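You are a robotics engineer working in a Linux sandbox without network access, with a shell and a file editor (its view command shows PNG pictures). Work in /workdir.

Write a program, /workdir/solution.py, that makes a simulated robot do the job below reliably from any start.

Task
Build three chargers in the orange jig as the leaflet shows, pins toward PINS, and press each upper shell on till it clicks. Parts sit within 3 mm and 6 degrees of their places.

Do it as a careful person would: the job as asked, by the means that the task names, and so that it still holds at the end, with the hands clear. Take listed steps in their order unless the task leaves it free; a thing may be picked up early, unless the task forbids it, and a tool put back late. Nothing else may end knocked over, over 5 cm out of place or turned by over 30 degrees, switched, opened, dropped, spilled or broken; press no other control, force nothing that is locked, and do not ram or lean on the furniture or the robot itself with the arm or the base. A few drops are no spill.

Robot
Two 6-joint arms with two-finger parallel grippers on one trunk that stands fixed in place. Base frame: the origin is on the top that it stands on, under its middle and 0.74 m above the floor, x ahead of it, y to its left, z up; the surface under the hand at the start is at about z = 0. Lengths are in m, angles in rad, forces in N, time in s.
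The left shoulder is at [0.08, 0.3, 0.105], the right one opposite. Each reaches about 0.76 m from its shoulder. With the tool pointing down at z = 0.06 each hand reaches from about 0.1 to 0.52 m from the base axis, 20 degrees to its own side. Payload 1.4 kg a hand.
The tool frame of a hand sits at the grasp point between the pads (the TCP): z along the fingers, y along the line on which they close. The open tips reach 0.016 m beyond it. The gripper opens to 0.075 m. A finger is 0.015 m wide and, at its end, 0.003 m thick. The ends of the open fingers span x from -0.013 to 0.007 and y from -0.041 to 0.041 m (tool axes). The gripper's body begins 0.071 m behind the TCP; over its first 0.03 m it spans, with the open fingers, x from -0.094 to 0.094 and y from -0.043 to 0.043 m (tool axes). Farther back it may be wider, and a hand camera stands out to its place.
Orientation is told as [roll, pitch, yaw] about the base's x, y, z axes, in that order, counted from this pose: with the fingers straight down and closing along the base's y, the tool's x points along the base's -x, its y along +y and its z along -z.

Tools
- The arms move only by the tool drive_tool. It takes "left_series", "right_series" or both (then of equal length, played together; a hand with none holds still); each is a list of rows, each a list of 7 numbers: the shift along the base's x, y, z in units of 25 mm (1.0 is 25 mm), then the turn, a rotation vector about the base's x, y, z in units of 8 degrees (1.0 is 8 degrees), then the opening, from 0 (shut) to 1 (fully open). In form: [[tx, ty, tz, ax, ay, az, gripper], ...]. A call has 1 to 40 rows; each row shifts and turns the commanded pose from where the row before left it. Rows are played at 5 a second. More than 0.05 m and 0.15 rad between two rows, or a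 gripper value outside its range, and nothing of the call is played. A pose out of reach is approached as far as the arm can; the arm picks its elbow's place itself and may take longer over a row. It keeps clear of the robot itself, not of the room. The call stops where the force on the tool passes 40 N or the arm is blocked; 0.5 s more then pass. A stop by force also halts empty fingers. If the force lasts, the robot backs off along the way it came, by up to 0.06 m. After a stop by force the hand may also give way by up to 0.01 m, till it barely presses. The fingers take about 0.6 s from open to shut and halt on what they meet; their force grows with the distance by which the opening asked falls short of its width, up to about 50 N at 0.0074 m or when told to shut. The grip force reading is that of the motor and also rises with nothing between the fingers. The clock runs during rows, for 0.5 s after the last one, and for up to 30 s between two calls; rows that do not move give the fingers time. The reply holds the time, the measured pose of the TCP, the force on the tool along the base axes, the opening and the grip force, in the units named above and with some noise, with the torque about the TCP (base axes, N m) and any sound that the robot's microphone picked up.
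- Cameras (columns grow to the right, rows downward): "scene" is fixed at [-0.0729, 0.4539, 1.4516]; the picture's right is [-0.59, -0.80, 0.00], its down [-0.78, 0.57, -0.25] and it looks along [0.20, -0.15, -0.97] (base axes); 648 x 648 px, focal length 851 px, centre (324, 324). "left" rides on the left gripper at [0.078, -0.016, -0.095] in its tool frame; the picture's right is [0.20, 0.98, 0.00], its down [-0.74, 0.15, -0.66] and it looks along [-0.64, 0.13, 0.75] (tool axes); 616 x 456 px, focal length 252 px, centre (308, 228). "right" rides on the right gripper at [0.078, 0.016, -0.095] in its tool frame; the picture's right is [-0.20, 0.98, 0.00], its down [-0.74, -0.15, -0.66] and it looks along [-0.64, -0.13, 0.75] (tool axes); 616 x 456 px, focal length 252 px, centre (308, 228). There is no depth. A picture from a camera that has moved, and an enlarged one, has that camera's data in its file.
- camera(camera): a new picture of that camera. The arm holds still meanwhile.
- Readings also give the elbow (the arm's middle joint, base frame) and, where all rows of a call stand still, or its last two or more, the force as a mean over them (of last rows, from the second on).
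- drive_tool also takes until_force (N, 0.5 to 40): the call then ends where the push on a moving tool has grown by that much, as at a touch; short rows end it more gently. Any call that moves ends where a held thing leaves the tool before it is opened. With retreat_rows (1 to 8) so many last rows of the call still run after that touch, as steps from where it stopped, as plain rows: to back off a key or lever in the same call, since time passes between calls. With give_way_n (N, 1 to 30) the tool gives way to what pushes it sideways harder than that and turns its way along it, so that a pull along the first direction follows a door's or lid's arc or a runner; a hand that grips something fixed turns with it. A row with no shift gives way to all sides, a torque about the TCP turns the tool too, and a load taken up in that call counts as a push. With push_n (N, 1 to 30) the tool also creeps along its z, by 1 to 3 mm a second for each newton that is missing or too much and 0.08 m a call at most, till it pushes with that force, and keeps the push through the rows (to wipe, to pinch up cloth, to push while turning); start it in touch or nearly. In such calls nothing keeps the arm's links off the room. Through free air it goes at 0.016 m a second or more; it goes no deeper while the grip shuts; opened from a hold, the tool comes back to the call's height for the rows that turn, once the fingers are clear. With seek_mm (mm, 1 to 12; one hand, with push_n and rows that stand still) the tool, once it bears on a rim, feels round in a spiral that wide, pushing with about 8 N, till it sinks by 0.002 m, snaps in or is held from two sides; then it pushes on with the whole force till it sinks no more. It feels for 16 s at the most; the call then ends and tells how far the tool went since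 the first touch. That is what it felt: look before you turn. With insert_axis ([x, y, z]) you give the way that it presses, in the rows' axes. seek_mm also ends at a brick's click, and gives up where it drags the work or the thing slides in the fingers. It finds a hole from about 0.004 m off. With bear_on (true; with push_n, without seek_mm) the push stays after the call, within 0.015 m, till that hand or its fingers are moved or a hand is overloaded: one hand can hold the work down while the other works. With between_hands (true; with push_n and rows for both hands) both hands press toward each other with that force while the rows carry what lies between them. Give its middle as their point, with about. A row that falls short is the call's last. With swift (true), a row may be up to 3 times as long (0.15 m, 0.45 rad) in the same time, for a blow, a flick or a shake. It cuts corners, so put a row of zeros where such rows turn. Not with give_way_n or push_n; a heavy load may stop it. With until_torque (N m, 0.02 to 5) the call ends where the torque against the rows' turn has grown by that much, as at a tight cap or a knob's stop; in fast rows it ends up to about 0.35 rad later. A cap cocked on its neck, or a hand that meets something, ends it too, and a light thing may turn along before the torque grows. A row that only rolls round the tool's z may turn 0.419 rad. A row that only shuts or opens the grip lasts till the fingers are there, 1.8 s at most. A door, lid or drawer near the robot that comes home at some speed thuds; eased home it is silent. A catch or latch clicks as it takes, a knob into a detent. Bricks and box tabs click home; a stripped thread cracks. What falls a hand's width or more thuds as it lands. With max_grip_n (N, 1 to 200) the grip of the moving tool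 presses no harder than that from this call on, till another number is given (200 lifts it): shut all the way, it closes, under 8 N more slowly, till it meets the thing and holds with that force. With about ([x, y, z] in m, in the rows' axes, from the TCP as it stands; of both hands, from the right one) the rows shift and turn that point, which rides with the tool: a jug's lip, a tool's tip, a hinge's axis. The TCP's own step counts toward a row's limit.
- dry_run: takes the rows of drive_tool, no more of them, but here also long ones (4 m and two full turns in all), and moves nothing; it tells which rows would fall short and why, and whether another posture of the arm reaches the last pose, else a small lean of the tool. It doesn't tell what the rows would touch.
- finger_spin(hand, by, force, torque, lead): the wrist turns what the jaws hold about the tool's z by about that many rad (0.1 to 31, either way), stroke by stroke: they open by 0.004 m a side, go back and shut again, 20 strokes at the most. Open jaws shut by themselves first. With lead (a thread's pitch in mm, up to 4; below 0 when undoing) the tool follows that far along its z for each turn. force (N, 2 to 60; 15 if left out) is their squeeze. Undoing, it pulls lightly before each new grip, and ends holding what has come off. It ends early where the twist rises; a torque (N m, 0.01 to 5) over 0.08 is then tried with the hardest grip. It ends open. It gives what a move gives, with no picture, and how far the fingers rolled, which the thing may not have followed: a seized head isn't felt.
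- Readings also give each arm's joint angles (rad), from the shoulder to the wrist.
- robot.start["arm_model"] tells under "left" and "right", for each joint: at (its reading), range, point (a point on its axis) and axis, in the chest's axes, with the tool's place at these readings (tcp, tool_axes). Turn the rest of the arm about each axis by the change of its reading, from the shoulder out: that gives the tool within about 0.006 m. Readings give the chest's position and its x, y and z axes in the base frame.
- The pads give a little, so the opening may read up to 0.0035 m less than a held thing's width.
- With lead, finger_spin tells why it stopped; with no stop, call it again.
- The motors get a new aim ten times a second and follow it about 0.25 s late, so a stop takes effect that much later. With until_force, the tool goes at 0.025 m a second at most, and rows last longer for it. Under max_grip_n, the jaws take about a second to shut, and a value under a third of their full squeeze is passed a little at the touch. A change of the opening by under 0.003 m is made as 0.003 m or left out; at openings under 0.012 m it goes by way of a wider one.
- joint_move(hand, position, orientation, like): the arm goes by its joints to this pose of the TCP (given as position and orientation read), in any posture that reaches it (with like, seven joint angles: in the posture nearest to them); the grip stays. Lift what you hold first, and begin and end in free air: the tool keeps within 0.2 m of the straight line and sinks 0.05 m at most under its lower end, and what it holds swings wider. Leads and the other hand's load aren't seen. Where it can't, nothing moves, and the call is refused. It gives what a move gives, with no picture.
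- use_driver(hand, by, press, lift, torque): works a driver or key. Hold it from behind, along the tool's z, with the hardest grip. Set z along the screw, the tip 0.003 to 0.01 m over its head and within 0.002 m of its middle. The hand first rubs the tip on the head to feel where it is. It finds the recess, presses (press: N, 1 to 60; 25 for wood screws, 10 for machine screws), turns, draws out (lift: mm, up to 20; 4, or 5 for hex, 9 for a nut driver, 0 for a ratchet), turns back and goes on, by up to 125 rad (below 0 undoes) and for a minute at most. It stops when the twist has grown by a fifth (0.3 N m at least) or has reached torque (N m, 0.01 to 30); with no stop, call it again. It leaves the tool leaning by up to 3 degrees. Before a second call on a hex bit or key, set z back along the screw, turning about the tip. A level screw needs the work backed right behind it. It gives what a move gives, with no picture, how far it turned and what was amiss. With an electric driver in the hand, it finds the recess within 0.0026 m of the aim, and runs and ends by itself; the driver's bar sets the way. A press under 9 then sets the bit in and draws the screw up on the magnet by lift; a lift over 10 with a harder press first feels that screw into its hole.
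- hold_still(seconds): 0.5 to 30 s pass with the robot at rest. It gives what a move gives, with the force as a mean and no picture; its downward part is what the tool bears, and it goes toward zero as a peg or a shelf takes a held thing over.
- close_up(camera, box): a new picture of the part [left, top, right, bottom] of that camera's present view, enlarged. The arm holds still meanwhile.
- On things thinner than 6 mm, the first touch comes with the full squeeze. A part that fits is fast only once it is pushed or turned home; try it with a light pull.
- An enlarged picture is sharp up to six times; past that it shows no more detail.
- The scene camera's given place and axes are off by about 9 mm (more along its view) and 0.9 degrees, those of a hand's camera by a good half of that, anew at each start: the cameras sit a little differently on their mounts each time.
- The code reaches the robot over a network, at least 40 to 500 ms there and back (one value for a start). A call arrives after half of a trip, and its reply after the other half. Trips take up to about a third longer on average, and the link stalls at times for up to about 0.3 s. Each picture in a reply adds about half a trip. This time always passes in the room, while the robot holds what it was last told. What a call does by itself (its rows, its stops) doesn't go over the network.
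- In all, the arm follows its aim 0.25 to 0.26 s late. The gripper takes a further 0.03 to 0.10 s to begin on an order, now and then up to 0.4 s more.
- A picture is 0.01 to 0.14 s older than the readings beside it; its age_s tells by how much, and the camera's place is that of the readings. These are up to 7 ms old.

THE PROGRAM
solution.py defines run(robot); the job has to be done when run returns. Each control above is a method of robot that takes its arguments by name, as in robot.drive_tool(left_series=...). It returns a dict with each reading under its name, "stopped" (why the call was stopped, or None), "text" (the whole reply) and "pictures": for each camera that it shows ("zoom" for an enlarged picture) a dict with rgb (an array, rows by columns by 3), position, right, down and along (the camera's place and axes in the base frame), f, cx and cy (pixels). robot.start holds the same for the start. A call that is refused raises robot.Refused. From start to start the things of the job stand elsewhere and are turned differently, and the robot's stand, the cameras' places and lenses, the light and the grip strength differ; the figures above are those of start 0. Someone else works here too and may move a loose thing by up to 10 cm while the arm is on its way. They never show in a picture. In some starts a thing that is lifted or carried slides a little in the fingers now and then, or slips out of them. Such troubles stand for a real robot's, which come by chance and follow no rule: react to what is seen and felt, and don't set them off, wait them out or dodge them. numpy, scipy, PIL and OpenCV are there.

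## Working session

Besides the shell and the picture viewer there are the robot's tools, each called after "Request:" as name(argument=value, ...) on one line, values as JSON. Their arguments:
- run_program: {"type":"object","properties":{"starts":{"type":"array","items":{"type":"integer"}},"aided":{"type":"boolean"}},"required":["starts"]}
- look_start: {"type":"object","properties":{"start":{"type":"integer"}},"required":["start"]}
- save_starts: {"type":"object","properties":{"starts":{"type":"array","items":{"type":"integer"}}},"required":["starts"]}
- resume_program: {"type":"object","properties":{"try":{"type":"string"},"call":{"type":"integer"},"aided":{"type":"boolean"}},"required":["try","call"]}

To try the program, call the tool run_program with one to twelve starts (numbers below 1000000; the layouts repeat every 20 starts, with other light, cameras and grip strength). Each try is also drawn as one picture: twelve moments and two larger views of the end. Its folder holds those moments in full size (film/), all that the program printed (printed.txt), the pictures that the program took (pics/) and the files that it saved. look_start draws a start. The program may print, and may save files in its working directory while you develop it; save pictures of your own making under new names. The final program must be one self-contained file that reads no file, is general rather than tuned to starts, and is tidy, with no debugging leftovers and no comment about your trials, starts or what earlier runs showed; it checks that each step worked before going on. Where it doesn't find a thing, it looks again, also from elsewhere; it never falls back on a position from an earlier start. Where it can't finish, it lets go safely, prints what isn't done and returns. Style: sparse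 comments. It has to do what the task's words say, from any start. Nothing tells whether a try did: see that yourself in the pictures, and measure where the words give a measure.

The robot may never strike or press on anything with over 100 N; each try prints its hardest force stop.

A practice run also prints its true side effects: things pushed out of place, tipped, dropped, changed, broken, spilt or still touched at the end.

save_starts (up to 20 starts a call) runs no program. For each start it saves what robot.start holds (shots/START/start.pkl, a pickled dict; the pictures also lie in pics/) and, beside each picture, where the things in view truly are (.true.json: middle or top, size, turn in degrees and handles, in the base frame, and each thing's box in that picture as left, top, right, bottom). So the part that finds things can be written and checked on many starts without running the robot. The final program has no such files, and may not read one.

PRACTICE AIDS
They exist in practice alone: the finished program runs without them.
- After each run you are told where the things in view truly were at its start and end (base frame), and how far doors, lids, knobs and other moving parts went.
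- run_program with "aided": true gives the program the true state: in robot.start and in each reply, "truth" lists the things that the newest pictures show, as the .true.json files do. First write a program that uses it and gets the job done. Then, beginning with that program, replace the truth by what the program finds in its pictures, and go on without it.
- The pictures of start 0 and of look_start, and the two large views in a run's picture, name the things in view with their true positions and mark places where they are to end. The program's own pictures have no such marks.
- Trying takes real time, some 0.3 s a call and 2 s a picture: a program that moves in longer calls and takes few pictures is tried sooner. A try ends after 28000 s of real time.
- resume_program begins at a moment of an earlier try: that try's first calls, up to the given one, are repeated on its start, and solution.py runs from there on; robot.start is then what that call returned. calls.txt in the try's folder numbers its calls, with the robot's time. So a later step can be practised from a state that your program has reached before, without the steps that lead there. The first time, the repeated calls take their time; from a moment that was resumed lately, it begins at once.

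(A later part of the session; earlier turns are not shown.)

```bash
cd /workdir && cat src/c_vision.py src/d_arm.py
```

```text
# ---------------------------------------------------------------- vision

def tone(rgb):
    return np.log(np.maximum(rgb, 0) + 20.0)


def greenish(rgb):
    return (rgb[..., 1] > 1.35 * rgb[..., 0] + 3) & (rgb[..., 1] > 1.15 * rgb[..., 2])


@dataclass
class Fit:
    at: np.ndarray
    doubt: np.ndarray   # covariance of a shift and turn in the thing's own frame
    share: float        # of the expected edge points, how many were found
    count: int

    @property
    def evidence(self):
        return (self.share - 0.5) * self.count


class View:
    """A picture, the camera's pose, and the things that are expected in it."""

    def __init__(self, raw, camera=None, things=()):
        self.smooth = cv2.GaussianBlur(np.asarray(raw["rgb"], np.float32), (0, 0), 0.7)
        self.f = raw["f"]
        self.centre = np.array([raw["cx"], raw["cy"]]) - 0.5
        self.size = np.array(self.smooth.shape[1::-1])
        self.told = frame(raw["position"], [raw["right"], raw["down"], raw["along"]])
        self.camera = self.told if camera is None else camera
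        self.things = list(things)
        self.gradients = {}

    def project(self, pts):
        pts = put(inv(self.camera), pts)
        return self.f * pts[..., :2] / np.maximum(pts[..., 2:], 1e-3) + self.centre

    def rays(self, uv):
        rays = np.concatenate([(uv - self.centre) / self.f, np.ones(uv.shape[:-1] + (1,))], -1)
        return unit(rays) @ self.camera[:3, :3].T

    def onto(self, uv, height):
        """Where pixels lie on a level plane."""
        rays, eye = self.rays(uv), self.camera[:3, 3]
        return eye + rays * (height - eye[2]) / np.minimum(rays[..., 2:], -0.05)

    def inside(self, uv, margin=0):
        return ((uv >= margin) & (uv <= self.size - 1 - margin)).all(-1)

    def sample(self, uv):
        return cv2.remap(self.smooth, uv.astype(np.float32), None, cv2.INTER_LINEAR, borderMode=cv2.BORDER_REPLICATE)

    def colours(self, pts):
        """The colours at points, and which of them are in the picture."""
        uv = self.project(pts)
        return self.sample(uv.reshape(-1, uv.shape[-2], 2)).reshape(pts.shape), self.inside(uv)

    def trace(self, things, uv):
        """Depth, colour and the number of the thing that each pixel should show."""
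        rays = self.rays(uv)
        depth, owner = np.full(len(rays), 1e4), np.full(len(rays), -1)
        colour = np.tile(np.array(GROUND, float), (len(rays), 1))
        for k, thing in enumerate(things):
            d, c = thing.shape.cast(put(inv(thing.at), self.camera[:3, 3]), rays @ thing.at[:3, :3])
            hit = d < depth
            depth[hit], colour[hit], owner[hit] = d[hit], c[hit], k
        return depth, colour, owner

    def looks(self, thing, at):
        """For a thing at a pose: the share of it in sight, its mean error in tone, and what error remains besides."""
        uv = self.project(put(at, thing.shape.pts))
        uv = np.dstack(np.meshgrid(*np.linspace(uv.min(0), uv.max(0), 40).T)).reshape(-1, 2)
        uv = uv[self.trace([Thing(thing.shape, at)], uv)[2] == 0]
        _, colour, owner = self.trace([Thing(thing.shape, at)] + [t for t in self.things if t is not thing], uv)
        seen = self.inside(uv) & (owner == 0)
        if not seen.any():
            return 0, np.zeros(3), 1
        error = tone(self.sample(uv[None, seen])[0]) - tone(colour[seen])
        return seen.mean(), error.mean(0), error.std(0).mean()

    def edge_points(self, shape, at, gap=6):
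        """Points along the edges that face the camera, their normals in the picture, and their edges' numbers."""
        eye = put(inv(at), self.camera[:3, 3])
        a, b, n1, n2, bevel = np.split(shape.edges, [3, 6, 9, 12], axis=1)
        f1, f2 = ((eye - a) * n1).sum(1), ((eye - a) * n2).sum(1)
        reach = np.linalg.norm(np.cross(unit(b - a), eye - a), axis=1)
        ahead = inv(self.camera) @ at
        seen = (np.maximum(f1, f2) > 0) & (put(ahead, a)[:, 2] > 10) & (put(ahead, b)[:, 2] > 10)
        # A broken edge shows at its outer line against the background, else at its lower line.
        inward = np.where(np.minimum(f1, f2) > 0.05 * reach, n1[:, 2] > n2[:, 2], np.abs(f1) > np.abs(f2))
        shift = -bevel * np.where(inward[:, None], n1, n2)
        a, b = (a + shift)[seen], (b + shift)[seen]
        along = self.project(put(at, b)) - self.project(put(at, a))
        count = ((np.linalg.norm(along, axis=1) - 2) // gap).clip(0, 150).astype(int)
        edge = np.repeat(np.arange(len(a)), count)
        t = (np.arange(len(edge)) - np.repeat(np.cumsum(count) - count, count) + 0.7) / (count[edge] + 0.4)
        pts = a[edge] + t[:, None] * (b - a)[edge]
        keep = self.inside(self.project(put(at, pts)), 4)
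        return pts[keep], unit(along[edge])[keep] @ [[0, 1], [-1, 0]], edge[keep]

    def edges(self, thing, at, gap=6):
        """The edge points of a thing that would show at this pose, with the step in tone across each."""
        pts, normal, edge = self.edge_points(thing.shape, at, gap)
        uv, far = self.project(put(at, pts)), np.linalg.norm(put(at, pts) - self.camera[:3, 3], axis=1)
        aside = 1.2 + 0.5 * self.f / far[:, None]
        things = [Thing(thing.shape, at)] + [t for t in self.things if t is not thing]
        depth, colour, owner = self.trace(things, np.vstack([uv - aside * normal, uv + aside * normal]))
        depth, colour, owner = depth.reshape(2, -1), colour.reshape(2, -1, 3), owner.reshape(2, -1)
        slack = 1.5 + 4 * aside[:, 0] * far / self.f
        mine = ((owner == 0) & (np.abs(depth - far) < slack)).any(0) & (depth.min(0) > far - slack)
        step = tone(colour[1]) - tone(colour[0])
        keep = mine & (np.linalg.norm(step, axis=1) > 0.3)
        return pts[keep], normal[keep], step[keep], edge[keep]

    def hits(self, uv, normal, step, reach):
        """The offsets along each normal at which the expected step peaks, and their quality from 0 to 1."""
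        offsets = np.arange(-reach - 1.5, reach + 1.6, 0.5)
        line = uv[:, None] + offsets[:, None] * normal[:, None]
        along = (normal @ [[0, 1], [-1, 0]])[:, None]
        colour = sum(self.sample(line + s * along) for s in (-2.2, -0.7, 0.7, 2.2)) / 4
        before, after = colour[:, :-4], colour[:, 4:]
        change, way = (after - before) / ((before + after) / 2 + 20), unit(step)[:, None]
        strength = (change * way).sum(2)
        strength = np.minimum(strength, 2 * strength - 0.5 * np.linalg.norm(change, axis=2))
        slope = ((after - before) * way).sum(2)
        left, mid, right = slope[:, :-2], slope[:, 1:-1], slope[:, 2:]
        peak = (mid > left) & (mid >= right) & (mid > 3)
        quality = np.where(peak, strength[:, 1:-1] / (0.12 + 0.2 * np.linalg.norm(step, axis=1)[:, None]), 0).clip(0)
        at = offsets[3:-3] + 0.25 * (left - right) / np.where(peak, left - 2 * mid + right, -1)
        best = np.argsort(-quality, axis=1)[:, :3]
        quality = np.take_along_axis(quality, best, 1)
        quality = quality / np.maximum(quality[:, :1], 1)
        return np.take_along_axis(at, best, 1), np.where(quality > 0.15, quality, 0)

    def fit(self, thing, at, slack, reaches=(7, 4, 2)):
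        """Moves a thing from `at` till its edges lie on those pictured; `slack` is its doubt in each of six ways."""
        x, prior = np.zeros(6), np.diag(1 / np.square(slack))
        for reach in reaches:
            T = at @ pose(x[:3], x[3:])
            pts, normal, step, edge = self.edges(thing, T)
            if len(pts) < 6:
                return Fit(at, np.linalg.inv(prior), 0, 0)
            offsets, quality = self.hits(self.project(put(T, pts)), normal, step, reach)
            J = slopes(lambda d: (self.project(put(T @ pose(d[:3], d[3:]), pts)) * normal).sum(1), 6)
            # The errors along one edge are alike, so a long edge counts for less than its points.
            worth = np.minimum(1, (4 / np.bincount(edge)[edge]) ** 0.5)
            for blur in np.geomspace(0.6 * reach, max(0.6, 0.2 * reach), 7):
                like = quality * np.exp(-0.5 * (offsets / blur) ** 2)
                miss = (like * offsets).sum(1) / (like.sum(1) + 1e-9)
                weight = worth * like.sum(1) / (like.sum(1) + 0.15) / blur ** 2
                H = prior + J.T @ (J * weight[:, None])
                change = np.linalg.solve(H, J.T @ (weight * miss) - prior @ x)
                x, offsets = x + change, offsets - (J @ change)[:, None]
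        found = np.minimum(1, 2 * (quality * (np.abs(offsets) < 1.2)).max(1))
        return Fit(at @ pose(x[:3], x[3:]), np.linalg.inv(H), float(found.mean()), len(pts))

    def scores(self, thing, at, poses, blur):
        """How well the edges that show at one pose fit the picture under each of many poses near it."""
        if blur not in self.gradients:
            soft = tone(cv2.GaussianBlur(self.smooth, (0, 0), blur))
            self.gradients[blur] = np.dstack([cv2.Sobel(soft, cv2.CV_32F, *d) for d in ((1, 0), (0, 1))]) * blur / 3
        pts, normal, step, _ = self.edges(thing, at, gap=3 * blur)
        size = np.linalg.norm(step, axis=1, keepdims=True)
        probe = (normal[:, :, None] * unit(step)[:, None]).reshape(-1, 6) / (0.12 + 0.2 * size)
        scores = []
        for some in np.array_split(poses, len(poses) // 1000 + 1):
            uv = self.project(pts @ some[:, :3, :3].transpose(0, 2, 1) + some[:, None, :3, 3])
            ok = self.inside(uv)
            column, row = np.rint(uv * ok[..., None]).astype(int).transpose(2, 0, 1)
            seen = np.einsum("nkc,kc->nk", self.gradients[blur][row, column], probe.astype(np.float32))
            scores.append((np.tanh(seen) * ok).sum(1) / (len(pts) + 5))
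        return np.concatenate(scores)

    def best_fit(self, thing, groups, slack, blur, most=3):
        """Fits a thing from the likeliest of many poses, which come in groups of similar ones."""
        ranked = []
        for poses in groups:
            scores = self.scores(thing, poses[len(poses) // 2], poses, blur)
            ranked.append((scores.max(), poses[scores.argmax()]))
        ranked.sort(key=lambda entry: -entry[0])
        fits = [self.fit(thing, at, slack, (2.5 * blur, 4, 2)) for _, at in ranked[:most]]
        return max(fits, key=lambda fit: fit.evidence)

    def search(self, thing, at, slack, spread, headings=(0,)):
        """Finds a thing that lies within `spread` of a pose and within 15 degrees of one of the headings."""
        scale = self.f / np.linalg.norm((at - self.camera)[:3, 3])
        blur = float(np.clip(round(2 * scale) / 2, 1, 4))
        step = 1.5 * blur / scale
        shifts = np.array([flat(x, y, 0) for x, y, _ in box(span(spread, step), span(spread, step), [0])]) - np.eye(4)
        turns = span(0.27, min(0.13, 3 * step / thing.shape.size.max()))
        groups = [np.concatenate([at @ flat(0, 0, 0, h + turn) + shifts for turn in turns]) for h in headings]
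        return self.best_fit(thing, groups, slack, blur, most=4)

    def patches(self, kind):
        """Poses of the patches that stand out in a kind's tint and have about its size."""
        bright = tone(self.smooth) @ np.array(kind.tint, np.float32)
        length, breadth, height = kind.shape.size
        eye, found = self.camera[:3, 3], []
        for level in np.linspace(np.median(bright), bright.max(), 12)[1:-1]:
            for outline in cv2.findContours((bright > level).astype(np.uint8), cv2.RETR_LIST, cv2.CHAIN_APPROX_SIMPLE)[0]:
                if cv2.contourArea(outline) < 20:
                    continue
                pts = self.onto(outline[:, 0].astype(float), TRAY_FLOOR + 0.6 * height)
                (x, y), sides, _ = cv2.minAreaRect(pts[:, :2].astype(np.float32))
                slant = np.hypot(x - eye[0], y - eye[1]) / eye[2]
                extra = np.sort(sides) - np.sort([length, breadth])
                fits = (extra < 8 + height * slant).all() and max(sides) > 0.8 * max(length, breadth) and extra[0] > -22
                if fits and slant < 1.8 and all(apart(flat(x, y, 0), other) > 5 for other in found):
                    found.append(flat(x, y, TRAY_FLOOR))
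        return found


# ---------------------------------------------------------------- the arms

class Chain:
    """An arm's kinematics, from the model that the robot gives at the start."""

    JOINTS = [0, 1, 3, 4, 5, 6]

    def __init__(self, model, chest):
        self.rest = np.array(model["at"])[self.JOINTS]
        self.low, self.high = np.array(model["range"])[self.JOINTS].T
        self.points = put(chest, np.array(model["point"])[self.JOINTS] * 1000)
        self.axes = unit(np.array(model["axis"])[self.JOINTS]) @ chest[:3, :3].T
        self.tool = chest @ frame(model["tcp"], model["tool_axes"])

    def forward(self, q):
        """The tool's pose, and how each joint shifts and turns it."""
        T, spots = np.eye(4), []
        for point, axis, angle in zip(self.points, self.axes, q - self.rest):
            spots.append((put(T, point), T[:3, :3] @ axis))
            step = pose(turn=axis * angle)
            step[:3, 3] = point - step[:3, :3] @ point
            T = T @ step
        T = T @ self.tool
        points, axes = np.array(spots).transpose(1, 0, 2)
        return T, np.vstack([np.cross(axes, T[:3, 3] - points).T, axes.T])

    def solve(self, goal, q):
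        """Joint angles for a tool pose, and by how much they miss it."""
        weight = np.array([1, 1, 1, 200, 200, 200])
        for _ in range(25):
            T, J = self.forward(q)
            miss = shift_between(T, goal) * weight
            if np.linalg.norm(miss) < 0.01:
                break
            J = J * weight[:, None]
            step = np.linalg.solve(J.T @ J + 30 * np.eye(6), J.T @ miss)
            q = np.clip(q + step / max(1, 2.5 * np.abs(step).max()), self.low, self.high)
        return q, np.linalg.norm(miss)


class Arm:
    """Moves a hand to true poses, learning how its readings err and how its joints trail their aim."""

    # Errors of the readings: the base's shift, the tool's shift, the joints' offsets, the joints' play.
    DOUBT = np.r_[12, 12, 1.5, 2, 2, 2, 0.025, 0.015, 0.02, 0.04, 0.04, 0.04, 0.003, 0.002, 0.002, 0.003, 0.003, 0.003]
    FRICTION = np.array([4, 11, 7, 5, 6, 6]) / 1000
    SCATTER = np.array([1.3, 2.8, 3.2, 2.8, 2, 2]) / 1000
    TRAVEL, SQUEEZE = 80, 20

    def __init__(self, robot, name):
        self.robot, self.name = robot, name
        start = robot.start
        self.chain = Chain(start["arm_model"][name], frame(start["chest position"], start["chest axes"]))
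        self.base = self.chain.points[0] * [1, 1, 0]
        self.error, self.doubt = np.zeros(18), np.diag(self.DOUBT ** 2)
        self.sag, self.friction = np.zeros(6), self.FRICTION.copy()
        self.q = self.q_seen = self.chain.rest
        self.take(start)
        self.aim, self.opening = self.q, min(self.width, 75)
        self.mount = inv(self.read) @ View(start["pictures"][name]).told
        self.held, self.grip = None, None

    def take(self, reply):
        self.reply = reply
        turn = Rot.from_euler("xyz", reply[self.name + "_orientation"]).as_rotvec()
        self.read = pose(np.array(reply[self.name + "_position"]) * 1000, turn) @ FINGERS_DOWN
        self.q = self.chain.solve(self.read, np.array(reply[self.name + "_joint angles"])[Chain.JOINTS])[0]
        self.width = reply[self.name + "_width"] * 1000

    def tool(self, change=0):
        e = self.error + change
        return pose(e[:3]) @ self.chain.forward(self.q + e[6:12] + e[12:])[0] @ pose(e[3:6])

    def joints_for(self, goal, near=None):
        e = self.error
        if near is None:
            near = np.array([-self.bearing(goal), 0.5, 1.3, 1.3, np.pi / 2, 0])
        q, miss = self.chain.solve(pose(-e[:3]) @ goal @ pose(-e[3:6]), near + e[6:12] + e[12:])
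        return q - e[6:12] - e[12:], miss

    def bearing(self, T):
        return np.arctan2(T[1, 3] - self.base[1], T[0, 3] - self.base[0])

    def reaches(self, goal):
        """Whether the hand gets to a pose with some room to spare, and to travel height over it."""
        outward = np.array([np.cos(self.bearing(goal)), np.sin(self.bearing(goal)), 0])
        for T in (pose(15 * outward) @ goal, pose(-15 * outward) @ goal, raised(goal, self.TRAVEL - goal[2, 3])):
            q, miss = self.joints_for(T)
            if miss > 0.5 or (np.minimum(q - self.chain.low, self.chain.high - q) < 0.06).any():
                return False
        return True

    def learn(self, thing_at, fit, ways=slice(6)):
        """Corrects the readings by a thing of known pose that was fitted from the present camera pose."""
        in_tool = inv(self.tool()) @ fit.at
        miss = lambda change: twist(inv(self.tool(change) @ in_tool) @ thing_at)[ways]
        noise = (fit.doubt + np.diag([0.1, 0.1, 0.1, 0.001, 0.001, 0.001]) ** 2)[ways, ways]
        change = np.zeros(18)
        for _ in range(2):
            H = slopes(lambda d: miss(change + d), 18)
            gain = self.doubt @ H.T @ np.linalg.inv(H @ self.doubt @ H.T + noise)
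            change = gain @ (H @ change - miss(change))
        self.error, self.doubt = self.error + change, self.doubt - gain @ H @ self.doubt

    def picture(self, focus=None):
        """A view through the hand's camera, enlarged on the points given."""
        kept = np.r_[np.ones(12), 0.8 * np.exp(-np.abs(self.q - self.q_seen).max() / 0.2) * np.ones(6)]
        self.error, self.q_seen = kept * self.error, self.q
        self.doubt = self.doubt * np.outer(kept, kept) + np.diag((1.0002 - kept ** 2) * self.DOUBT ** 2)
        if focus is None:
            raw = self.robot.camera(camera=self.name)["pictures"][self.name]
        else:
            whole = View(self.robot.start["pictures"][self.name], self.tool() @ self.mount)
            uv = whole.project(focus)
            half = whole.size / 2 * np.clip(((np.ptp(uv, axis=0) + 30) / whole.size).max(), 0.4, 1)
            middle = np.clip((uv.min(0) + uv.max(0)) / 2, half, whole.size - half)
            corners = [int(round(v)) for v in np.r_[middle - half, middle + half]]
            raw = self.robot.close_up(camera=self.name, box=corners)["pictures"]["zoom"]
        return View(raw, self.tool() @ self.mount, [Thing(finger_shape(self.width), self.tool())])

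    def calibrate(self):
        """Finds how the camera sits on the hand from the outline of the fingers."""
        for opening, shift in ((75, 6), (30, 1), (75, 0.5)):
            self.open(opening)
            view = self.picture(put(self.tool(), box((7, -20), (-48, 48), (FINGERTIP, -25))))
            fingers = view.things[0]
            steps = span(2.5 * shift, 1.5)
            shifts = box(steps, steps, [0])
            groups = [np.array([pose(view.camera[:3, :3] @ np.add(s, (0, 0, z))) @ fingers.at for s in shifts])
                      for z in span(2 * shift, 3)]
            fit = view.best_fit(fingers, groups, [shift] * 3 + [0.004] * 3, blur=3)
            if fit.share < 0.5:
                raise Trouble("the fingers don't show against the background")
            self.mount = inv(fit.at) @ view.camera

    def play(self, path, opening=None, **options):
        """Drives the aim through joint angles, a row each, and then sets the fingers."""
        rows, last = [], self.chain.forward(self.aim)[0]
        for q in path:
            T = self.chain.forward(q)[0]
            step = shift_between(last, T)
            parts = int(max(np.linalg.norm(step[:3]) / 45, np.linalg.norm(step[3:]) / 0.14)) + 1
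            rows += [[*(step[:3] / 25 / parts), *(np.degrees(step[3:]) / 8 / parts), self.opening / 75]] * parts
            last = T
        self.aim, self.opening = path[-1], self.opening if opening is None else opening
        rows.append([0] * 6 + [self.opening / 75])
        for first in range(0, len(rows), 40):
            series = {self.name + "_series": np.array(rows[first:first + 40]).tolist()}
            self.take(self.robot.drive_tool(**series, **options))
            if self.reply["stopped"]:
                self.aim = self.q
                return

    def reach_for(self, q, joints=True, via=(), free=True):
        """Moves the chosen joints to q, aiming beyond it by their friction."""
        start = self.q
        way = np.sign(q - (via[-1] if len(via) else start)) * joints
        aim = np.where(joints, q + self.sag + way * self.friction, start + self.sag)
        self.play([v + self.sag for v in via] + [aim])
        if self.reply["stopped"]:
            raise Trouble("the arm was stopped: " + str(self.reply["stopped"]))
        if free:
            short = np.clip((q - self.q) * joints, -0.015, 0.015)
            self.sag = self.sag + 0.3 * short
            self.friction = np.clip(self.friction + 0.1 * way * short, 0.4 * self.FRICTION, 2.5 * self.FRICTION)

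    def line(self, goal, speed, start=None):
        """Joint angles on the way to a pose, swinging round the arm's base; `speed` is in mm a row."""
        q = self.q if start is None else start
        ends = [self.chain.forward(j)[0] for j in (q, self.joints_for(goal)[0])]
        bearings = [self.bearing(T) for T in ends]
        A, B = [flat(0, 0, 0, -b) @ pose(-self.base) @ T for b, T in zip(bearings, ends)]
        step, swing = shift_between(A, B), bearings[1] - bearings[0]
        yaws = [yaw_of(T @ FINGERS_DOWN) for T in (A, B)]
        lean = twist(inv(flat(0, 0, 0, -yaws[0]) @ A) @ flat(0, 0, 0, -yaws[1]) @ B)[3:]
        length = np.linalg.norm(np.r_[step[:3], swing * max(A[0, 3], B[0, 3]), 250 * np.diff(yaws), 250 * lean])
        path = []
        for t in np.linspace(0, 1, int(1.3 * length / speed) + 2)[1:]:
            t = t - 0.6 * np.sin(2 * np.pi * t) / (2 * np.pi)
            T = flat(0, 0, 0, t * (yaws[1] - yaws[0])) @ A @ pose(turn=t * lean)
            T[:3, 3] = A[:3, 3] + t * step[:3]
            q = self.chain.solve(flat(*self.base, bearings[0] + t * swing) @ T, q)[0]
            path.append(q)
        return path

    def go(self, goal, speed=6, free=True):
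        path = self.line(goal, speed)
        self.reach_for(path[-1], via=path[:-1], free=free)

    def travel(self, goal):
        """Goes up to travel height, across, and down to the goal."""
        path = [self.q]
        if self.tool()[2, 3] < self.TRAVEL - 5:
            path += self.line(raised(self.tool(), self.TRAVEL - self.tool()[2, 3]), 14)
        path += self.line(raised(goal, max(0, self.TRAVEL - goal[2, 3])), 28, path[-1])
        if goal[2, 3] < self.TRAVEL:
            path += self.line(goal, 12, path[-1])
        self.reach_for(path[-1], via=path[1:-1])

    def miss(self, goal, point):
        return shift_between(self.tool() @ point, goal @ point)

    def nudge(self, goal, point, weights, free=True):
        """A small step toward a pose, by those joints that promise the least error at `point` of the tool."""
        T, J = self.chain.forward(self.q)
        J[:3] += np.cross(J[3:].T, T[:3, :3] @ point[:3, 3]).T
        J, miss = J * np.array(weights)[:, None], self.miss(goal, point) * weights
        options = []
        for joints in np.array(list(itertools.product((False, True), repeat=6)))[1:]:
            step = np.linalg.lstsq(J * joints, miss, rcond=None)[0]
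            scatter = np.square(J * joints * self.SCATTER).sum()
            options.append((np.square(J @ step - miss).sum() + scatter, step, joints))
        _, step, joints = min(options, key=lambda option: option[0])
        self.reach_for(self.q + step, joints, free=free)

    def settle(self, goal, point, weights, tries=6):
        """Nudges till the weighted error is under one."""
        for _ in range(tries):
            if np.linalg.norm(self.miss(goal, point) * weights) < 1:
                break
            self.nudge(goal, point, weights)

    def open(self, opening):
        if abs(opening - self.opening) > 1:
            self.play([self.q + self.sag], opening, max_grip_n=self.SQUEEZE)
```

```bash
cd /workdir && cat src/e_job.py; cat dbg.py; cat x1.py
```

```text
# ---------------------------------------------------------------- the job

RESTING = (8, 8, 2.5, 0.012, 0.012, 0.1)
ASTRAY = (8, 8, 5, 0.025, 0.025, 0.1)
ALL_ROUND = np.arange(12) * np.pi / 6


def hold(kind, turn, lean):
    """The tool's pose in the frame of a part that it grips."""
    tips = flat(*kind.tips, turn) @ pose((0, 0, 5 * abs(np.sin(lean))), (0, -lean, 0))
    return tips @ flat(0, 0, FINGERTIP) @ FINGERS_DOWN


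def level(T, height):
    return flat(T[0, 3], T[1, 3], height, yaw_of(T))


def corners(thing):
    return put(thing.at, thing.shape.pts)


def jig_guesses(view):
    """Where a jig-sized patch of orange shows, likeliest first."""
    x, y = np.meshgrid(np.arange(0, 640, 4.0), np.arange(-700, 700, 4.0), indexing="ij")
    rgb, seen = view.colours(np.dstack([x, y, np.full_like(x, JIG_TOP)]))
    orange = (rgb[..., 0] > 1.4 * rgb[..., 1]) & (rgb[..., 0] > 1.6 * rgb[..., 2]) & (rgb[..., 0] > 40)
    votes = (seen * (1.0 * orange - greenish(rgb))).astype(np.float32)
    u, v = np.meshgrid(span(144, 4), span(144, 4), indexing="ij")
    yaws = span(np.pi / 2, 0.035)
    sums = np.array([cv2.filter2D(votes, -1, ((np.abs(u * np.cos(a) + v * np.sin(a)) < 76)
                                              & (np.abs(v * np.cos(a) - u * np.sin(a)) < 118)).astype(np.float32))
                     for a in yaws])
    sums[:, (x < 150) | (x > 480)] = 0
    for _ in range(2):
        k, i, j = np.unravel_index(sums.argmax(), sums.shape)
        if sums[k, i, j] > 600:
            yield flat(x[i, j], y[i, j], JIG_TOP, yaws[k])
        sums[:, np.hypot(x - x[i, j], y - y[i, j]) < 250] = 0


class Station:
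    def __init__(self, robot):
        self.robot = robot
        self.arms = [Arm(robot, "left"), Arm(robot, "right")]
        self.jig = None
        self.loose, self.views = [], []
        self.bays = [{} for _ in BAYS]
        self.closed = set()
        self.active = None

    # -- looking

    def lookout(self, arm, x, y, back=60):
        """A pose from which the hand's camera overlooks a place."""
        bearing = arm.bearing(flat(x, y, 0))
        radius = np.clip(np.hypot(x - arm.base[0], y - arm.base[1]) - back, 185, 360)
        return flat(*arm.base, bearing) @ flat(radius, 0, 135) @ FINGERS_DOWN

    def nearest(self, at):
        return min(self.arms, key=lambda arm: apart(pose(arm.base), at))

    def park(self, arm):
        arm.travel(self.lookout(arm, arm.base[0] + 100, 1.4 * arm.base[1]))

    def use(self, arm):
        if self.active not in (None, arm):
            self.park(self.active)
        self.active = arm
        return arm

    def look(self, arm, focus=None):
        view = arm.picture(focus)
        view.things += [self.jig] * (self.jig is not None) + self.loose + [p for b in self.bays for p in b.values()]
        self.refresh(arm, view)
        return view

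    def refresh(self, arm, view):
        view.things[0].at, view.camera = arm.tool(), arm.tool() @ arm.mount
        if arm.held:
            arm.held.at = arm.tool() @ arm.grip

    def overlook(self, x, y):
        arm = self.use(self.nearest(flat(x, y, 0)))
        arm.travel(self.lookout(arm, x, y))
        return self.look(arm)

    def first_sight(self, arm, jig, turns):
        """Fits the jig from a hand whose readings are not corrected yet."""
        self.use(arm).travel(self.lookout(arm, *jig.at[:2, 3], back=20))
        view = self.look(arm)
        steps = span(0.15, 0.015)
        swings = np.array([view.camera @ pose(turn=s) @ inv(view.camera) for s in box(steps, steps, [0])])
        ray = (jig.at - view.camera)[:3, 3]
        fits = []
        for turn in turns:
            groups = [np.concatenate([swings @ pose(far * ray) @ jig.at @ flat(0, 0, 0, turn + yaw)
                                      for yaw in span(0.11, 0.035)]) for far in (-0.06, 0, 0.06)]
            fits.append(view.best_fit(jig, groups, (20, 20, 20, 0.1, 0.1, 0.1), blur=3))
        best = int(np.argmax([fit.evidence for fit in fits]))
        if fits[best].share < 0.6 or fits[best].count < 60:
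            return False
        jig.at = jig.at @ flat(0, 0, 0, turns[best])
        arm.learn(jig.at, fits[best])
        return True

    def find_jig(self):
        views = itertools.chain([View(self.robot.camera(camera="scene")["pictures"]["scene"])],
                                (self.overlook(300, y) for y in (150, -150, 350, -350, 0)))
        for view in views:
            for at in jig_guesses(view):
                jig, near = Thing(jig_shape(), at), self.nearest(at)
                if self.first_sight(near, jig, (0, np.pi)):
                    self.jig = jig
                    self.first_sight(self.arms[near is self.arms[0]], jig, (0,))
                    return
        raise Trouble("the jig wasn't found")

    def floor_under(self, view, at, kind):
        x, y = kind.shape.size[:2] / 2 + 8
        around = [(u * x, v * y, 0) for u, v, _ in box(span(1, 0.25), span(1, 0.25), [0]) if max(abs(u), abs(v)) == 1]
        rgb, seen = view.colours(put(at, around))
        return 0 if (greenish(rgb) & seen).sum() > 0.6 * seen.sum() else TRAY_FLOOR

    def spot_parts(self, view, kind):
        """The parts of a kind that a view shows and that aren't known yet."""
        found = []
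        known = self.loose + [p for bay in self.bays for p in bay.values()]
        for at in view.patches(kind):
            if apart(at, self.jig.at) > 560 or any(apart(at, p.at) < 15 for p in known if p.kind is kind):
                continue
            part = Thing(kind.shape, at, kind)
            fit = view.search(part, at, ASTRAY, 10, ALL_ROUND)
            if fit.share > 0.72 and fit.count >= 10 and view.showing(part, fit.at) > 0.5:
                part.at = fit.at
                found.append((fit.evidence, part))
        for _, part in sorted(found, key=lambda entry: -entry[0]):
            if all(apart(part.at, other.at) > 20 for other in self.loose):
                part.at = level(part.at, self.floor_under(view, part.at, kind))
                self.loose.append(part)

    def stock(self, kind, count, near=None):
        """The loose parts of a kind; looks about while fewer than `count` are known."""
        places = [put(self.jig.at, (x, side * y, 0))[:2] for y in (300, 200, 420, 0) for side in (1, -1)[:1 + (y > 0)]
                  for x in (-50, 90)]
        if near is not None:
            places = [near[:2, 3]] + sorted(places, key=lambda p: np.linalg.norm(p - near[:2, 3]))
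        fresh = places if near is not None else places[len(self.views):]
        for view in itertools.chain(self.views[:] if near is None else [], (self.overlook(*p) for p in fresh)):
            if near is None and view not in self.views:
                self.views.append(view)
            self.spot_parts(view, kind)
            if sum(p.kind is kind for p in self.loose) >= count:
                break
        return [p for p in self.loose if p.kind is kind]

    def sight_jig(self, arm, view):
        fit = view.fit(self.jig, self.jig.at, (4, 4, 4, 0.015, 0.015, 0.015), (10, 5, 2))
        if fit.share < 0.7:
            fit = max(fit, view.search(self.jig, self.jig.at, (5, 5, 5, 0.02, 0.02, 0.02), 12), key=lambda f: f.share)
        if fit.share < 0.45:
            raise Trouble("the jig isn't where it was")
        arm.learn(self.jig.at, fit)
        self.refresh(arm, view)

    def sight_held(self, arm, view):
        part = arm.held
        slack = (2, 0.5, 2, 0.012, 0.03, 0.012)
        fit = view.fit(part, part.at, slack)
        if fit.share < 0.7:
            about = pose(part.kind.tips)
            shifts = [pose(s) @ about for s in box(span(12, 1.5), [0], span(7, 1.5))]
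            groups = [np.array([part.at @ s @ pose(turn=(0, tilt, 0)) @ inv(about) for s in shifts])
                      for tilt in span(0.5, 0.08)]
            fit = max(fit, view.best_fit(part, groups, slack, blur=3), key=lambda f: f.share)
        if fit.share < 0.45:
            raise Trouble(f"the {part.kind.name} doesn't show in the fingers")
        part.at, arm.grip = fit.at, inv(arm.tool()) @ fit.at

    def sight_bay(self, arm, bay, part):
        """Looks at a bay and at the part that the hand holds or has let go there."""
        centre = self.jig.at @ flat(0, BAYS[bay], 0)
        view = self.look(arm, np.vstack([put(centre, box((-62, 62), (-30, 30), (0, 16))), corners(part)]))
        self.sight_jig(arm, view)
        if arm.held:
            self.sight_held(arm, view)
        return view

    # -- planning

    def seat(self, kind, bay):
        return self.jig.at @ flat(0, BAYS[bay], 0) @ pose(kind.seat)

    def ways(self, kind, at, leans):
        """The arms and holds with which a part at a pose can be reached, the most upright first."""
        for lean, turn in itertools.product(leans, (0, np.pi)):
            for arm in sorted(self.arms, key=lambda a: apart(pose(a.base), at)):
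                if apart(pose(arm.base), at) < 540 + 250 * lean and arm.reaches(at @ hold(kind, turn, lean)):
                    yield arm, hold(kind, turn, lean), lean

    def direct(self, kind, at, goal):
        return next((way for way in self.ways(kind, at, (0, 0.17)) if way[0].reaches(goal @ way[1])), None)

    def next_move(self, kind, parts, bays):
        plans = [[self.direct(kind, part.at, self.seat(kind, bay)) for bay in bays] for part in parts]
        cost = np.array([[(1000 * plan[2] if plan else 2000) + (apart(part.at, self.seat(kind, bay)) / 100) ** 2
                          for plan, bay in zip(row, bays)] for row, part in zip(plans, parts)])
        i, j = min(zip(*linear_sum_assignment(cost)), key=lambda pair: cost[pair])
        return parts[i], bays[j], plans[i][j]

    def stopover(self, part, goal):
        """An arm, a hold and a bare place on the table from which the part can then be taken to its goal."""
        kind = part.kind
        ways = list(self.ways(kind, part.at, (0, 0.17, 0.3, 0.42)))
        length, breadth = kind.shape.size[:2] / 2
        room = box(np.linspace(-length - 12, max(length, 25) + 12, 14), np.linspace(-breadth - 18, breadth + 18, 9), [0])
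        for x, y in ((170, 0), (170, 130), (170, -130), (430, 0), (430, 150), (430, -150)):
            view = self.overlook(x, y)
            spots = [flat(x + u, y + v, 0, yaw) for u, v, yaw in box(span(40, 20), span(80, 20), span(1.6, 0.4))]
            spots = sorted((s for s in spots if np.hypot(*s[:2, 3]) > 155), key=lambda s: abs(yaw_of(s)) + apart(s, flat(x, y, 0)) / 100)
            for spot in spots:
                rgb, seen = view.colours(put(spot, room))
                if (greenish(rgb) & seen).all() and self.direct(kind, spot, goal):
                    for arm, grip, _ in ways:
                        if arm.reaches(spot @ grip):
                            return arm, grip, spot
        raise Trouble(f"no way was found to bring the {kind.name} within reach")

    # -- handling

    def sight_loose(self, arm, part):
        view = self.look(arm, np.vstack([corners(part) + d for d in box((-15, 15), (-15, 15), [0])]))
        fit = view.search(part, part.at, RESTING, 14, (0, np.pi))
        if fit.share < 0.6:
            self.loose.remove(part)
            raise Trouble(f"the {part.kind.name} isn't where it was")
        arm.learn(level(fit.at, part.at[2, 3]), fit, slice(2, 5))
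        part.at = arm.tool() @ arm.mount @ inv(view.camera) @ fit.at

    def pick(self, arm, part, grip):
        kind = part.kind
        self.use(arm).open(kind.width + 16)
        rise = max(kind.shape.size[2], 20) + 12 - kind.tips[2]
        arm.travel(raised(part.at @ grip, rise))
        for _ in range(3):
            self.sight_loose(arm, part)
            miss = arm.miss(raised(part.at @ grip, rise), np.eye(4))
            if np.abs(miss * [1, 1, 1, 50, 50, 80]).max() < 5:
                break
            arm.go(raised(part.at @ grip, rise))
        tips = flat(0, 0, FINGERTIP)
        arm.go(part.at @ grip, 5)
        arm.settle(part.at @ grip, tips, (0.6, 0.6, 1.1, 30, 30, 35), tries=4)
        if abs(arm.miss(part.at @ grip, tips)[2]) > 2.5:
            raise Trouble(f"the fingers didn't get down beside the {kind.name}")
        arm.open(0)
        if not kind.width - 5 < arm.width < kind.width + 2:
            raise Trouble(f"the fingers missed the {kind.name}")
        off = twist(grip @ inv(arm.tool()) @ part.at)
        arm.held, arm.grip = part, inv(grip) @ pose(off[:3] * [1, 0, 1], off[3:] * [0, 1, 0])

    def release(self, arm):
        part = arm.held
        arm.open(part.kind.width + 7)
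        arm.held = None
        arm.go(raised(arm.tool(), 24), 5, free=False)

    def set_down(self, arm, spot):
        part = arm.held
        arm.travel(raised(spot, 12) @ inv(arm.grip))
        self.sight_held(arm, self.look(arm, corners(part)))
        arm.go(raised(spot, -3) @ inv(arm.grip), 3, free=False)
        part.at = level(arm.tool() @ arm.grip, spot[2, 3])
        self.release(arm)

    def insert(self, arm, bay):
        part, kind = arm.held, arm.held.kind
        seat = self.seat(kind, bay)
        goal = lambda height: raised(seat, height) @ inv(arm.grip)
        lever = max(25, kind.shape.size[0] / 2)
        weights = np.array([1, 1, 0.5, 25, 25, lever]) / 0.7
        arm.travel(goal(kind.entry + 14))
        for _ in range(4):
            self.sight_bay(arm, bay, part)
            arm.go(goal(kind.entry + 3), 4)
            for _ in range(4):
                arm.settle(goal(kind.entry + 3), arm.grip, weights)
                self.sight_bay(arm, bay, part)
                if np.linalg.norm(arm.miss(goal(kind.entry + 3), arm.grip) * weights) < 1.3:
                    break
            arm.nudge(goal(kind.entry - 2), arm.grip, weights, free=False)
            arm.go(goal(-3), 2.5, free=False)
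            self.sight_bay(arm, bay, part)
            if self.seated(part, bay, 3 if kind is not UPPER else 7):
                break
            arm.go(goal(kind.entry + 8), 5, free=False)
        else:
            raise Trouble(f"the {kind.name} won't go into its seat")
        self.release(arm)
        view = self.sight_bay(arm, bay, part)
        part.at = view.fit(part, part.at, (2, 2, 2, 0.03, 0.03, 0.03)).at
        if not self.seated(part, bay, 3 if kind is not UPPER else 7):
            raise Trouble(f"the {kind.name} isn't seated")
        self.loose.remove(part)
        self.bays[bay][kind], part.at = part, seat

    def press(self, arm, bay):
        part = self.bays[bay][UPPER]
        arm.open(0)
        top = self.seat(UPPER, bay) @ flat(0, 0, 17 + FINGERTIP) @ FINGERS_DOWN
        arm.go(raised(top, 5), 4)
        arm.settle(raised(top, 5), flat(0, 0, FINGERTIP), (0.5, 0.5, 0.3, 20, 20, 5))
        for force in (10, 20, 30):
            arm.take(self.robot.drive_tool(**{arm.name + "_series": [[0] * 7] * 8}, push_n=force))
            print(force, arm.tool()[:3, 3] - top[:3, 3], arm.reply[arm.name + "_force"])
            if "click" in arm.reply["text"]:
                break
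        arm.take(self.robot.drive_tool(**{arm.name + "_series": [[0, 0, 0.5, 0, 0, 0, 0]] * 6}))
        arm.aim = arm.q + arm.sag
        view = self.sight_bay(arm, bay, part)
        part.at = view.fit(part, part.at, (2, 2, 2, 0.03, 0.03, 0.03)).at
        self.seated(part, bay, 1)
        raise Trouble("stop")

    def seated(self, part, bay, within):
        rim = put(inv(self.seat(part.kind, bay)), corners(part)) - part.shape.pts
        return np.abs(rim[:, 2]).max() < within and np.abs(rim[:, :2]).max() < 2.2

    def fill(self, kind):
        missing = None
        for _ in range(14):
            bays = [k for k, bay in enumerate(self.bays) if kind not in bay]
            if not bays:
                return
            parts = [p for p in self.loose if p.kind is kind]
            if len(parts) < len(bays):
                parts = self.stock(kind, len(bays), missing)
            if not parts:
                break
            part, bay, plan = self.next_move(kind, parts, bays)
            try:
                if plan:
                    self.pick(plan[0], part, plan[1])
                    self.insert(plan[0], bay)
                    if kind is UPPER:
                        self.press(plan[0], bay)
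                else:
                    arm, grip, spot = self.stopover(part, self.seat(kind, bay))
                    self.pick(arm, part, grip)
                    self.set_down(arm, spot)
            except Trouble as trouble:
                print(f"{trouble}; trying again")
                missing = part.at
                arm = self.active
                if arm.held or part in self.loose and apart(part.at, self.jig.at) < 100:
                    self.look(arm)
                    arm.travel(self.lookout(arm, *arm.tool()[:2, 3], back=0))
                    self.look(arm)
                    raise
                arm.open(kind.width + 12)
        raise Trouble(f"not every {kind.name} is in its place")

    def build(self):
        for arm in self.arms:
            self.park(arm)
        for arm in self.arms:
            self.use(arm).travel(self.lookout(arm, arm.base[0] + 400, arm.base[1]))
            arm.calibrate()
        self.use(None)
        self.find_jig()
        for kind in STEPS:
            self.fill(kind)


def run(robot):
    station = Station(robot)
    try:
        station.build()
    except Trouble as trouble:
        print("Not done:", trouble)


# ---- development hooks
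import pickle as _pk, time as _time, sys as _sys, traceback as _tb
np.set_printoptions(precision=2, suppress=True, linewidth=200)
_LOG = open("log.txt", "w"); _T0 = _time.time(); _REC = dict(calls=[], fits=[]); _N = [0]
def _log(*a): print(f"{_N[0]:4d} {_time.time()-_T0:6.0f}", *a, file=_LOG, flush=True)
_K = np.array([1, 1, 1, 1e3, 1e3, 1e3])
def _f(v): return " ".join(f"{x:.1f}" if i < 3 else f"{x:.0f}" for i, x in enumerate(np.asarray(v) * _K))
class _Robot:
    def __init__(s, r):
        s.r, s.start, s.Refused = r, r.start, r.Refused
        _REC["start"] = {k: v for k, v in r.start.items()}
    def __getattr__(s, name):
        def call(**kw):
            rep = getattr(s.r, name)(**kw); _N[0] += 1
            rec = dict(rep); rec["pictures"] = {k: {a: b for a, b in p.items() if a != "rgb"} for k, p in rep.get("pictures", {}).items()}
            _REC["calls"].append((name, kw, rec))
            for p in rep.get("pictures", {}).values(): p["n"] = _N[0]
            ex = [l for l in rep["text"].split("\n") if l and not l.startswith(("left_", "right_", "chest", "time_s")) and "joints allow" not in l]
            if ex and name not in ("camera", "close_up"): _log("  TEXT", ex, rep["stopped"])
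            return rep
        return call
def _wrap(cls, name, after=None, before=None):
    f = getattr(cls, name)
    def g(self, *a, **k):
        if before: before(self, *a, **k)
        r = f(self, *a, **k)
        if after: after(self, r, *a, **k)
        return r
    setattr(cls, name, g)
def _name(t): return t.kind.name if t.kind else "jig" if len(t.shape.solids) > 20 else "fingers"
_depth = [0]
def _vinit(s, r, raw, *a, **k): s.n = raw.get("n", 0)
_wrap(View, "__init__", _vinit)
def _rec(s, thing, fit, how):
    _REC["fits"].append(dict(n=s.n, name=_name(thing), at=fit.at, was=thing.at, share=fit.share, count=fit.count, camera=s.camera, how=how,
        things=[(_name(t), t.at) for t in s.things if t is not thing], width=2 * (s.things[0].shape.pts[:, 1].max() - 28) if s.things else 0))
    _log(f"    {how} #{s.n} {_name(thing)} {fit.share:.2f}/{fit.count} at {fit.at[:3,3]} d {_f(twist(inv(thing.at) @ fit.at))}")
def _b(s, *a, **k): _depth[0] += 1
def _a(s, r, thing, *a, **k): _depth[0] -= 1; _rec(s, thing, r, "best")
_wrap(View, "best_fit", _a, _b)
_wrap(View, "fit", lambda s, r, thing, *a, **k: _depth[0] or _rec(s, thing, r, "fit"))
def _rf(s, r, q, joints=True, via=(), free=True):
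    _log(f"   {s.name[0]} move{len(via)} {''.join(str(int(j)) for j in np.ones(6)*joints)} at {s.tool()[:3,3].round(1)} miss {_f(shift_between(s.read, s.chain.forward(q)[0]))} | dq {((q-s.q)*1e3).round()} sag {(s.sag*1e3).round()} F {s.reply[s.name+'_force']} w {s.width:.1f}")
_wrap(Arm, "reach_for", _rf)
_wrap(Arm, "open", lambda s, r, o: _log(f"   {s.name[0]} open {o} -> {s.width:.1f} {s.reply[s.name+'_gripper_force']}"))
_wrap(Arm, "calibrate", lambda s, r: _log("mount", _f(twist(s.mount))))
for _m in ("pick", "insert", "set_down", "release", "stock", "stopover", "find_jig", "press", "recover"):
    if hasattr(Station, _m):
        _wrap(Station, _m, before=lambda s, *a, _m=_m, **k: _log(_m.upper(), *[getattr(x, "name", None) or (_name(x) + str(x.at[:3, 3]) if isinstance(x, Thing) else x if isinstance(x, int) else "") for x in a]))
_wrap(Station, "sight_bay", lambda s, r, arm, bay, part: _log(f"  bay {bay} {part.kind.name} off {_f(twist(inv(s.seat(part.kind, bay)) @ part.at))}" + (f" grip {_f(twist(inv(hold(part.kind, 0, 0)  ) @ inv(arm.grip)))}" if arm.held else "")))
_wrap(Station, "seated", lambda s, r, part, bay, *a: _log(f"  SEATED {r} {_f(twist(inv(s.seat(part.kind, bay)) @ part.at))}"))
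_run = run
_print = print
def print(*a, **k):
    if "file" not in k: _log("PRINT", *a)
    _print(*a, **k)
def run(robot):
    try: _run(_Robot(robot))
    except BaseException: _log(_tb.format_exc()); raise
    finally: _pk.dump(_REC, open("rec.pkl", "wb")); _print(f"real {_time.time()-_T0:.0f} s, cpu {_time.process_time():.0f} s")
def _build(self):
    for arm in self.arms: self.park(arm)
    arm = self.arms[0]
    self.use(arm).travel(self.lookout(arm, arm.base[0] + 400, arm.base[1])); arm.calibrate()
    self.use(None); self.find_jig()
    parts = self.stock(BOARD, 3)
    part = min(parts, key=lambda p: apart(p.at, pose(arm.base)))
    grip = hold(BOARD, 0, 0); tips = flat(0, 0, FINGERTIP)
    for h in (16.5, 15, 13.5, 12, 11, 10, 8, 6):
        arm.open(34)
        arm.travel(raised(part.at @ grip, 22)) if h > 16 else arm.go(raised(part.at @ grip, 22))
        self.sight_loose(arm, part)
        g = raised(part.at @ grip, h - 9.5)
        arm.go(g, 5); arm.settle(g, tips, (0.6, 0.6, 2.5, 30, 30, 35), tries=4)
        arm.open(0)
        print(h, (inv(part.at) @ arm.tool() @ tips)[:3, 3], arm.width)
        self.look(arm, corners(part))
    arm.open(34)
Station.build = _build
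```

```bash
cd /workdir && cat ov.py crop.py spot.py; ls runs; ls runs/013*/ | head -30
```

```text
"""python ov.py run n [n...] : overlay of the fits of picture n -> tmp/ov.png"""
import sys, pickle, glob, json
from lib import *
from PIL import Image
np.set_printoptions(precision=2, suppress=True, linewidth=200)
KINDS = {k.name: k for k in STEPS}
JIG = jig_shape()
class Run:
    def __init__(s, d):
        s.d = d if d.startswith("runs") else "runs/" + d
        s.rec = pickle.load(open(s.d + "/rec.pkl", "rb"))
    def raw(s, n):
        name, kw, rep = s.rec["calls"][n - 1]
        (key, p), = rep["pictures"].items()
        k = sum(1 for c in s.rec["calls"][:n - 1] if c[2]["pictures"])
        f = sorted((g for g in glob.glob(f"{s.d}/pics/*.png") if "/000_" not in g), key=lambda g: int(g.split("/")[-1].split("_")[0]))[k]
        return dict(p, rgb=np.array(Image.open(f).convert("RGB")))
    def thing(s, name, at, width):
        if name == "jig": return Thing(JIG, at)
        if name == "fingers": return Thing(finger_shape(width), at)
        return Thing(KINDS[name].shape, at, KINDS[name])
    def fits(s, n): return [f for f in s.rec["fits"] if f["n"] == n]
    def setup(s, f):
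        t = s.thing(f["name"], f["was"], f["width"])
        v = View(s.raw(f["n"]), f["camera"], [s.thing(a, b, f["width"]) for a, b in f["things"]] + [t])
        return v, t
def draw(img, v, t, at, k):
    pts, normal, step, edge = v.edges(t, at)
    if not len(pts): return
    uv = v.project(put(at, pts)); off, q = v.hits(uv, normal, step, 3)
    for p, n, o, qq in zip(uv, normal, off, q):
        good = ((qq > 0) & (np.abs(o) < 1.2)).any()
        c = (0, 255, 0) if good else (255, 0, 255) if qq[0] > 0 else (255, 0, 0)
        a = (p + 0.5) * k - 0.5; tng = np.array([-n[1], n[0]]) * 2
        cv2.line(img, tuple(np.rint((a - tng) * 16).astype(int)), tuple(np.rint((a + tng) * 16).astype(int)), c, 1, cv2.LINE_AA, 4)
if __name__ == "__main__":
    r = Run(sys.argv[1]); outs = []
    ns = [a for a in sys.argv[2:] if not a.startswith("-")]
    k = 2 if len(ns) == 1 else 1.25 if len(ns) <= 4 else 0.8
    for n in map(int, ns):
        img = cv2.resize(r.raw(n)["rgb"], None, fx=k, fy=k, interpolation=cv2.INTER_CUBIC)
        if "-r" not in sys.argv:
            for f in r.fits(n):
                v, t = r.setup(f); draw(img, v, t, f["at"], k)
        cv2.putText(img, str(n), (5, 18), 0, 0.6, (255, 255, 0), 2); outs.append(img)
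    cols = 1 if len(outs) == 1 else 2 if len(outs) <= 4 else 3
    h, w = max(o.shape[0] for o in outs), max(o.shape[1] for o in outs)
    M = np.zeros((h * -(-len(outs) // cols), w * cols, 3), np.uint8)
    for i, o in enumerate(outs): M[i // cols * h:i // cols * h + o.shape[0], i % cols * w:i % cols * w + o.shape[1]] = o
    Image.fromarray(M).save("tmp/ov.png")
"""python crop.py run:n[:r] ... : crops round the last-fitted part, with overlay unless :r -> tmp/ov.png"""
from ov import *
outs = []; S = 500 if len(sys.argv) > 3 else 740
for a in sys.argv[1:]:
    d, n, *flag = a.split(":"); r = Run(d); n = int(n)
    f = [f for f in r.fits(n) if f["name"] != "jig"][-1]; v, t = r.setup(f)
    uv = v.project(put(f["at"], t.shape.pts)); c = (uv.min(0) + uv.max(0)) / 2; h = np.ptp(uv, axis=0).max() / 2 * 1.15 + 12
    k = S / (2 * h); img = cv2.resize(r.raw(n)["rgb"], None, fx=k, fy=k, interpolation=cv2.INTER_CUBIC)
    if not flag: draw(img, v, t, f["at"], k)
    img = cv2.getRectSubPix(img, (S, S), tuple(map(float, c * k)))
    cv2.putText(img, a, (5, 18), 0, 0.5, (255, 255, 0), 1); outs.append(img)
cols = min(3, len(outs)); outs += [outs[0] * 0] * (-len(outs) % cols)
Image.fromarray(np.vstack([np.hstack(outs[i:i + cols]) for i in range(0, len(outs), cols)])).save("tmp/ov.png")
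"""features of all candidate finds in survey views, with truth from the layout (first view pairs only)"""
from ov import *
L = pickle.load(open('tmp/layouts.pkl', 'rb')); rows = []
for d in sys.argv[1:]:
    r = Run(d); lay = L[int(d.split("start")[1]) % 20]
    jigf = [f for f in r.rec["fits"] if f["name"] == "jig" and f["how"] == "fit"][0]; jig = jigf["was"]
    true = [(p["name"].replace("charger ", ""), np.array(p["centre"][:2]) * 1000, np.radians(p["yaw"] + 90)) for p in lay["parts"]]
    seen = set()
    for f in r.rec["fits"]:
        if f["name"] in KINDS and r.rec["calls"][f["n"] - 1][0] == "camera" and f["n"] not in seen:
            seen.add(f["n"]); v, t = r.setup(f); v.things = [x for x in v.things if x.kind is None]
            for kind in STEPS:
                for at in v.patches(kind):
                    if apart(at, jig) > 560: continue
                    t = Thing(kind.shape, at, kind); fit = v.search(t, at, (8, 8, 5, 0.02, 0.02, 0.1), 10, ALL_ROUND)
                    if fit.share < 0.55: continue
                    flip = v.fit(t, fit.at @ flat(0, 0, 0, np.pi), (8, 8, 5, 0.02, 0.02, 0.1))
                    c = put(fit.at, kind.shape.centre)[:2] - jig[:2, 3] + np.array(lay["jig"][:2], float) + [8, 5]
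                    dist, yaw = min((np.linalg.norm(c - p), y) for n, p, y in true if n == kind.name)
                    ok = dist < 28; rev = abs((yaw_of(fit.at) - yaw + np.pi) % (2 * np.pi) - np.pi)
                    sh, off, rest = v.looks(t, fit.at); _, _, rest2 = v.looks(t, flip.at)
                    print(f"{kind.name:12s} {'TRUE ' if ok else 'false'} rev {rev:.1f} {d[-2:]}:{f['n']:<3d} {fit.at[:3,3].round()} sh {fit.share:.2f}/{fit.count:<3d} vis {sh:.2f} lum {off.mean():+.2f} rb {off[0]-off[2]:+.2f} g {off[1]-off.mean():+.2f} rest {rest:.2f} | flip {flip.share:.2f} {rest2:.2f}", flush=True)
002_start1
003_start9
004_start9
005_start9
006_start9
007_start10
008_start10
009_start25
009_start46
009_start68
010_start27
010_start28
010_start45
011_start27
011_start28
011_start45
011_start46
012_start27
012_start46
013_start27
013_start28
013_start29
013_start30
013_start45
013_start46
runs/013_start27/:
calls.txt
film
film.png
log.txt
pics
printed.txt
rec.pkl
solution.py

runs/013_start28/:
calls.txt
film
film.png
log.txt
pics
printed.txt
rec.pkl
solution.py

runs/013_start29/:
calls.txt
film
film.png
log.txt
pics
printed.txt
rec.pkl
solution.py
```

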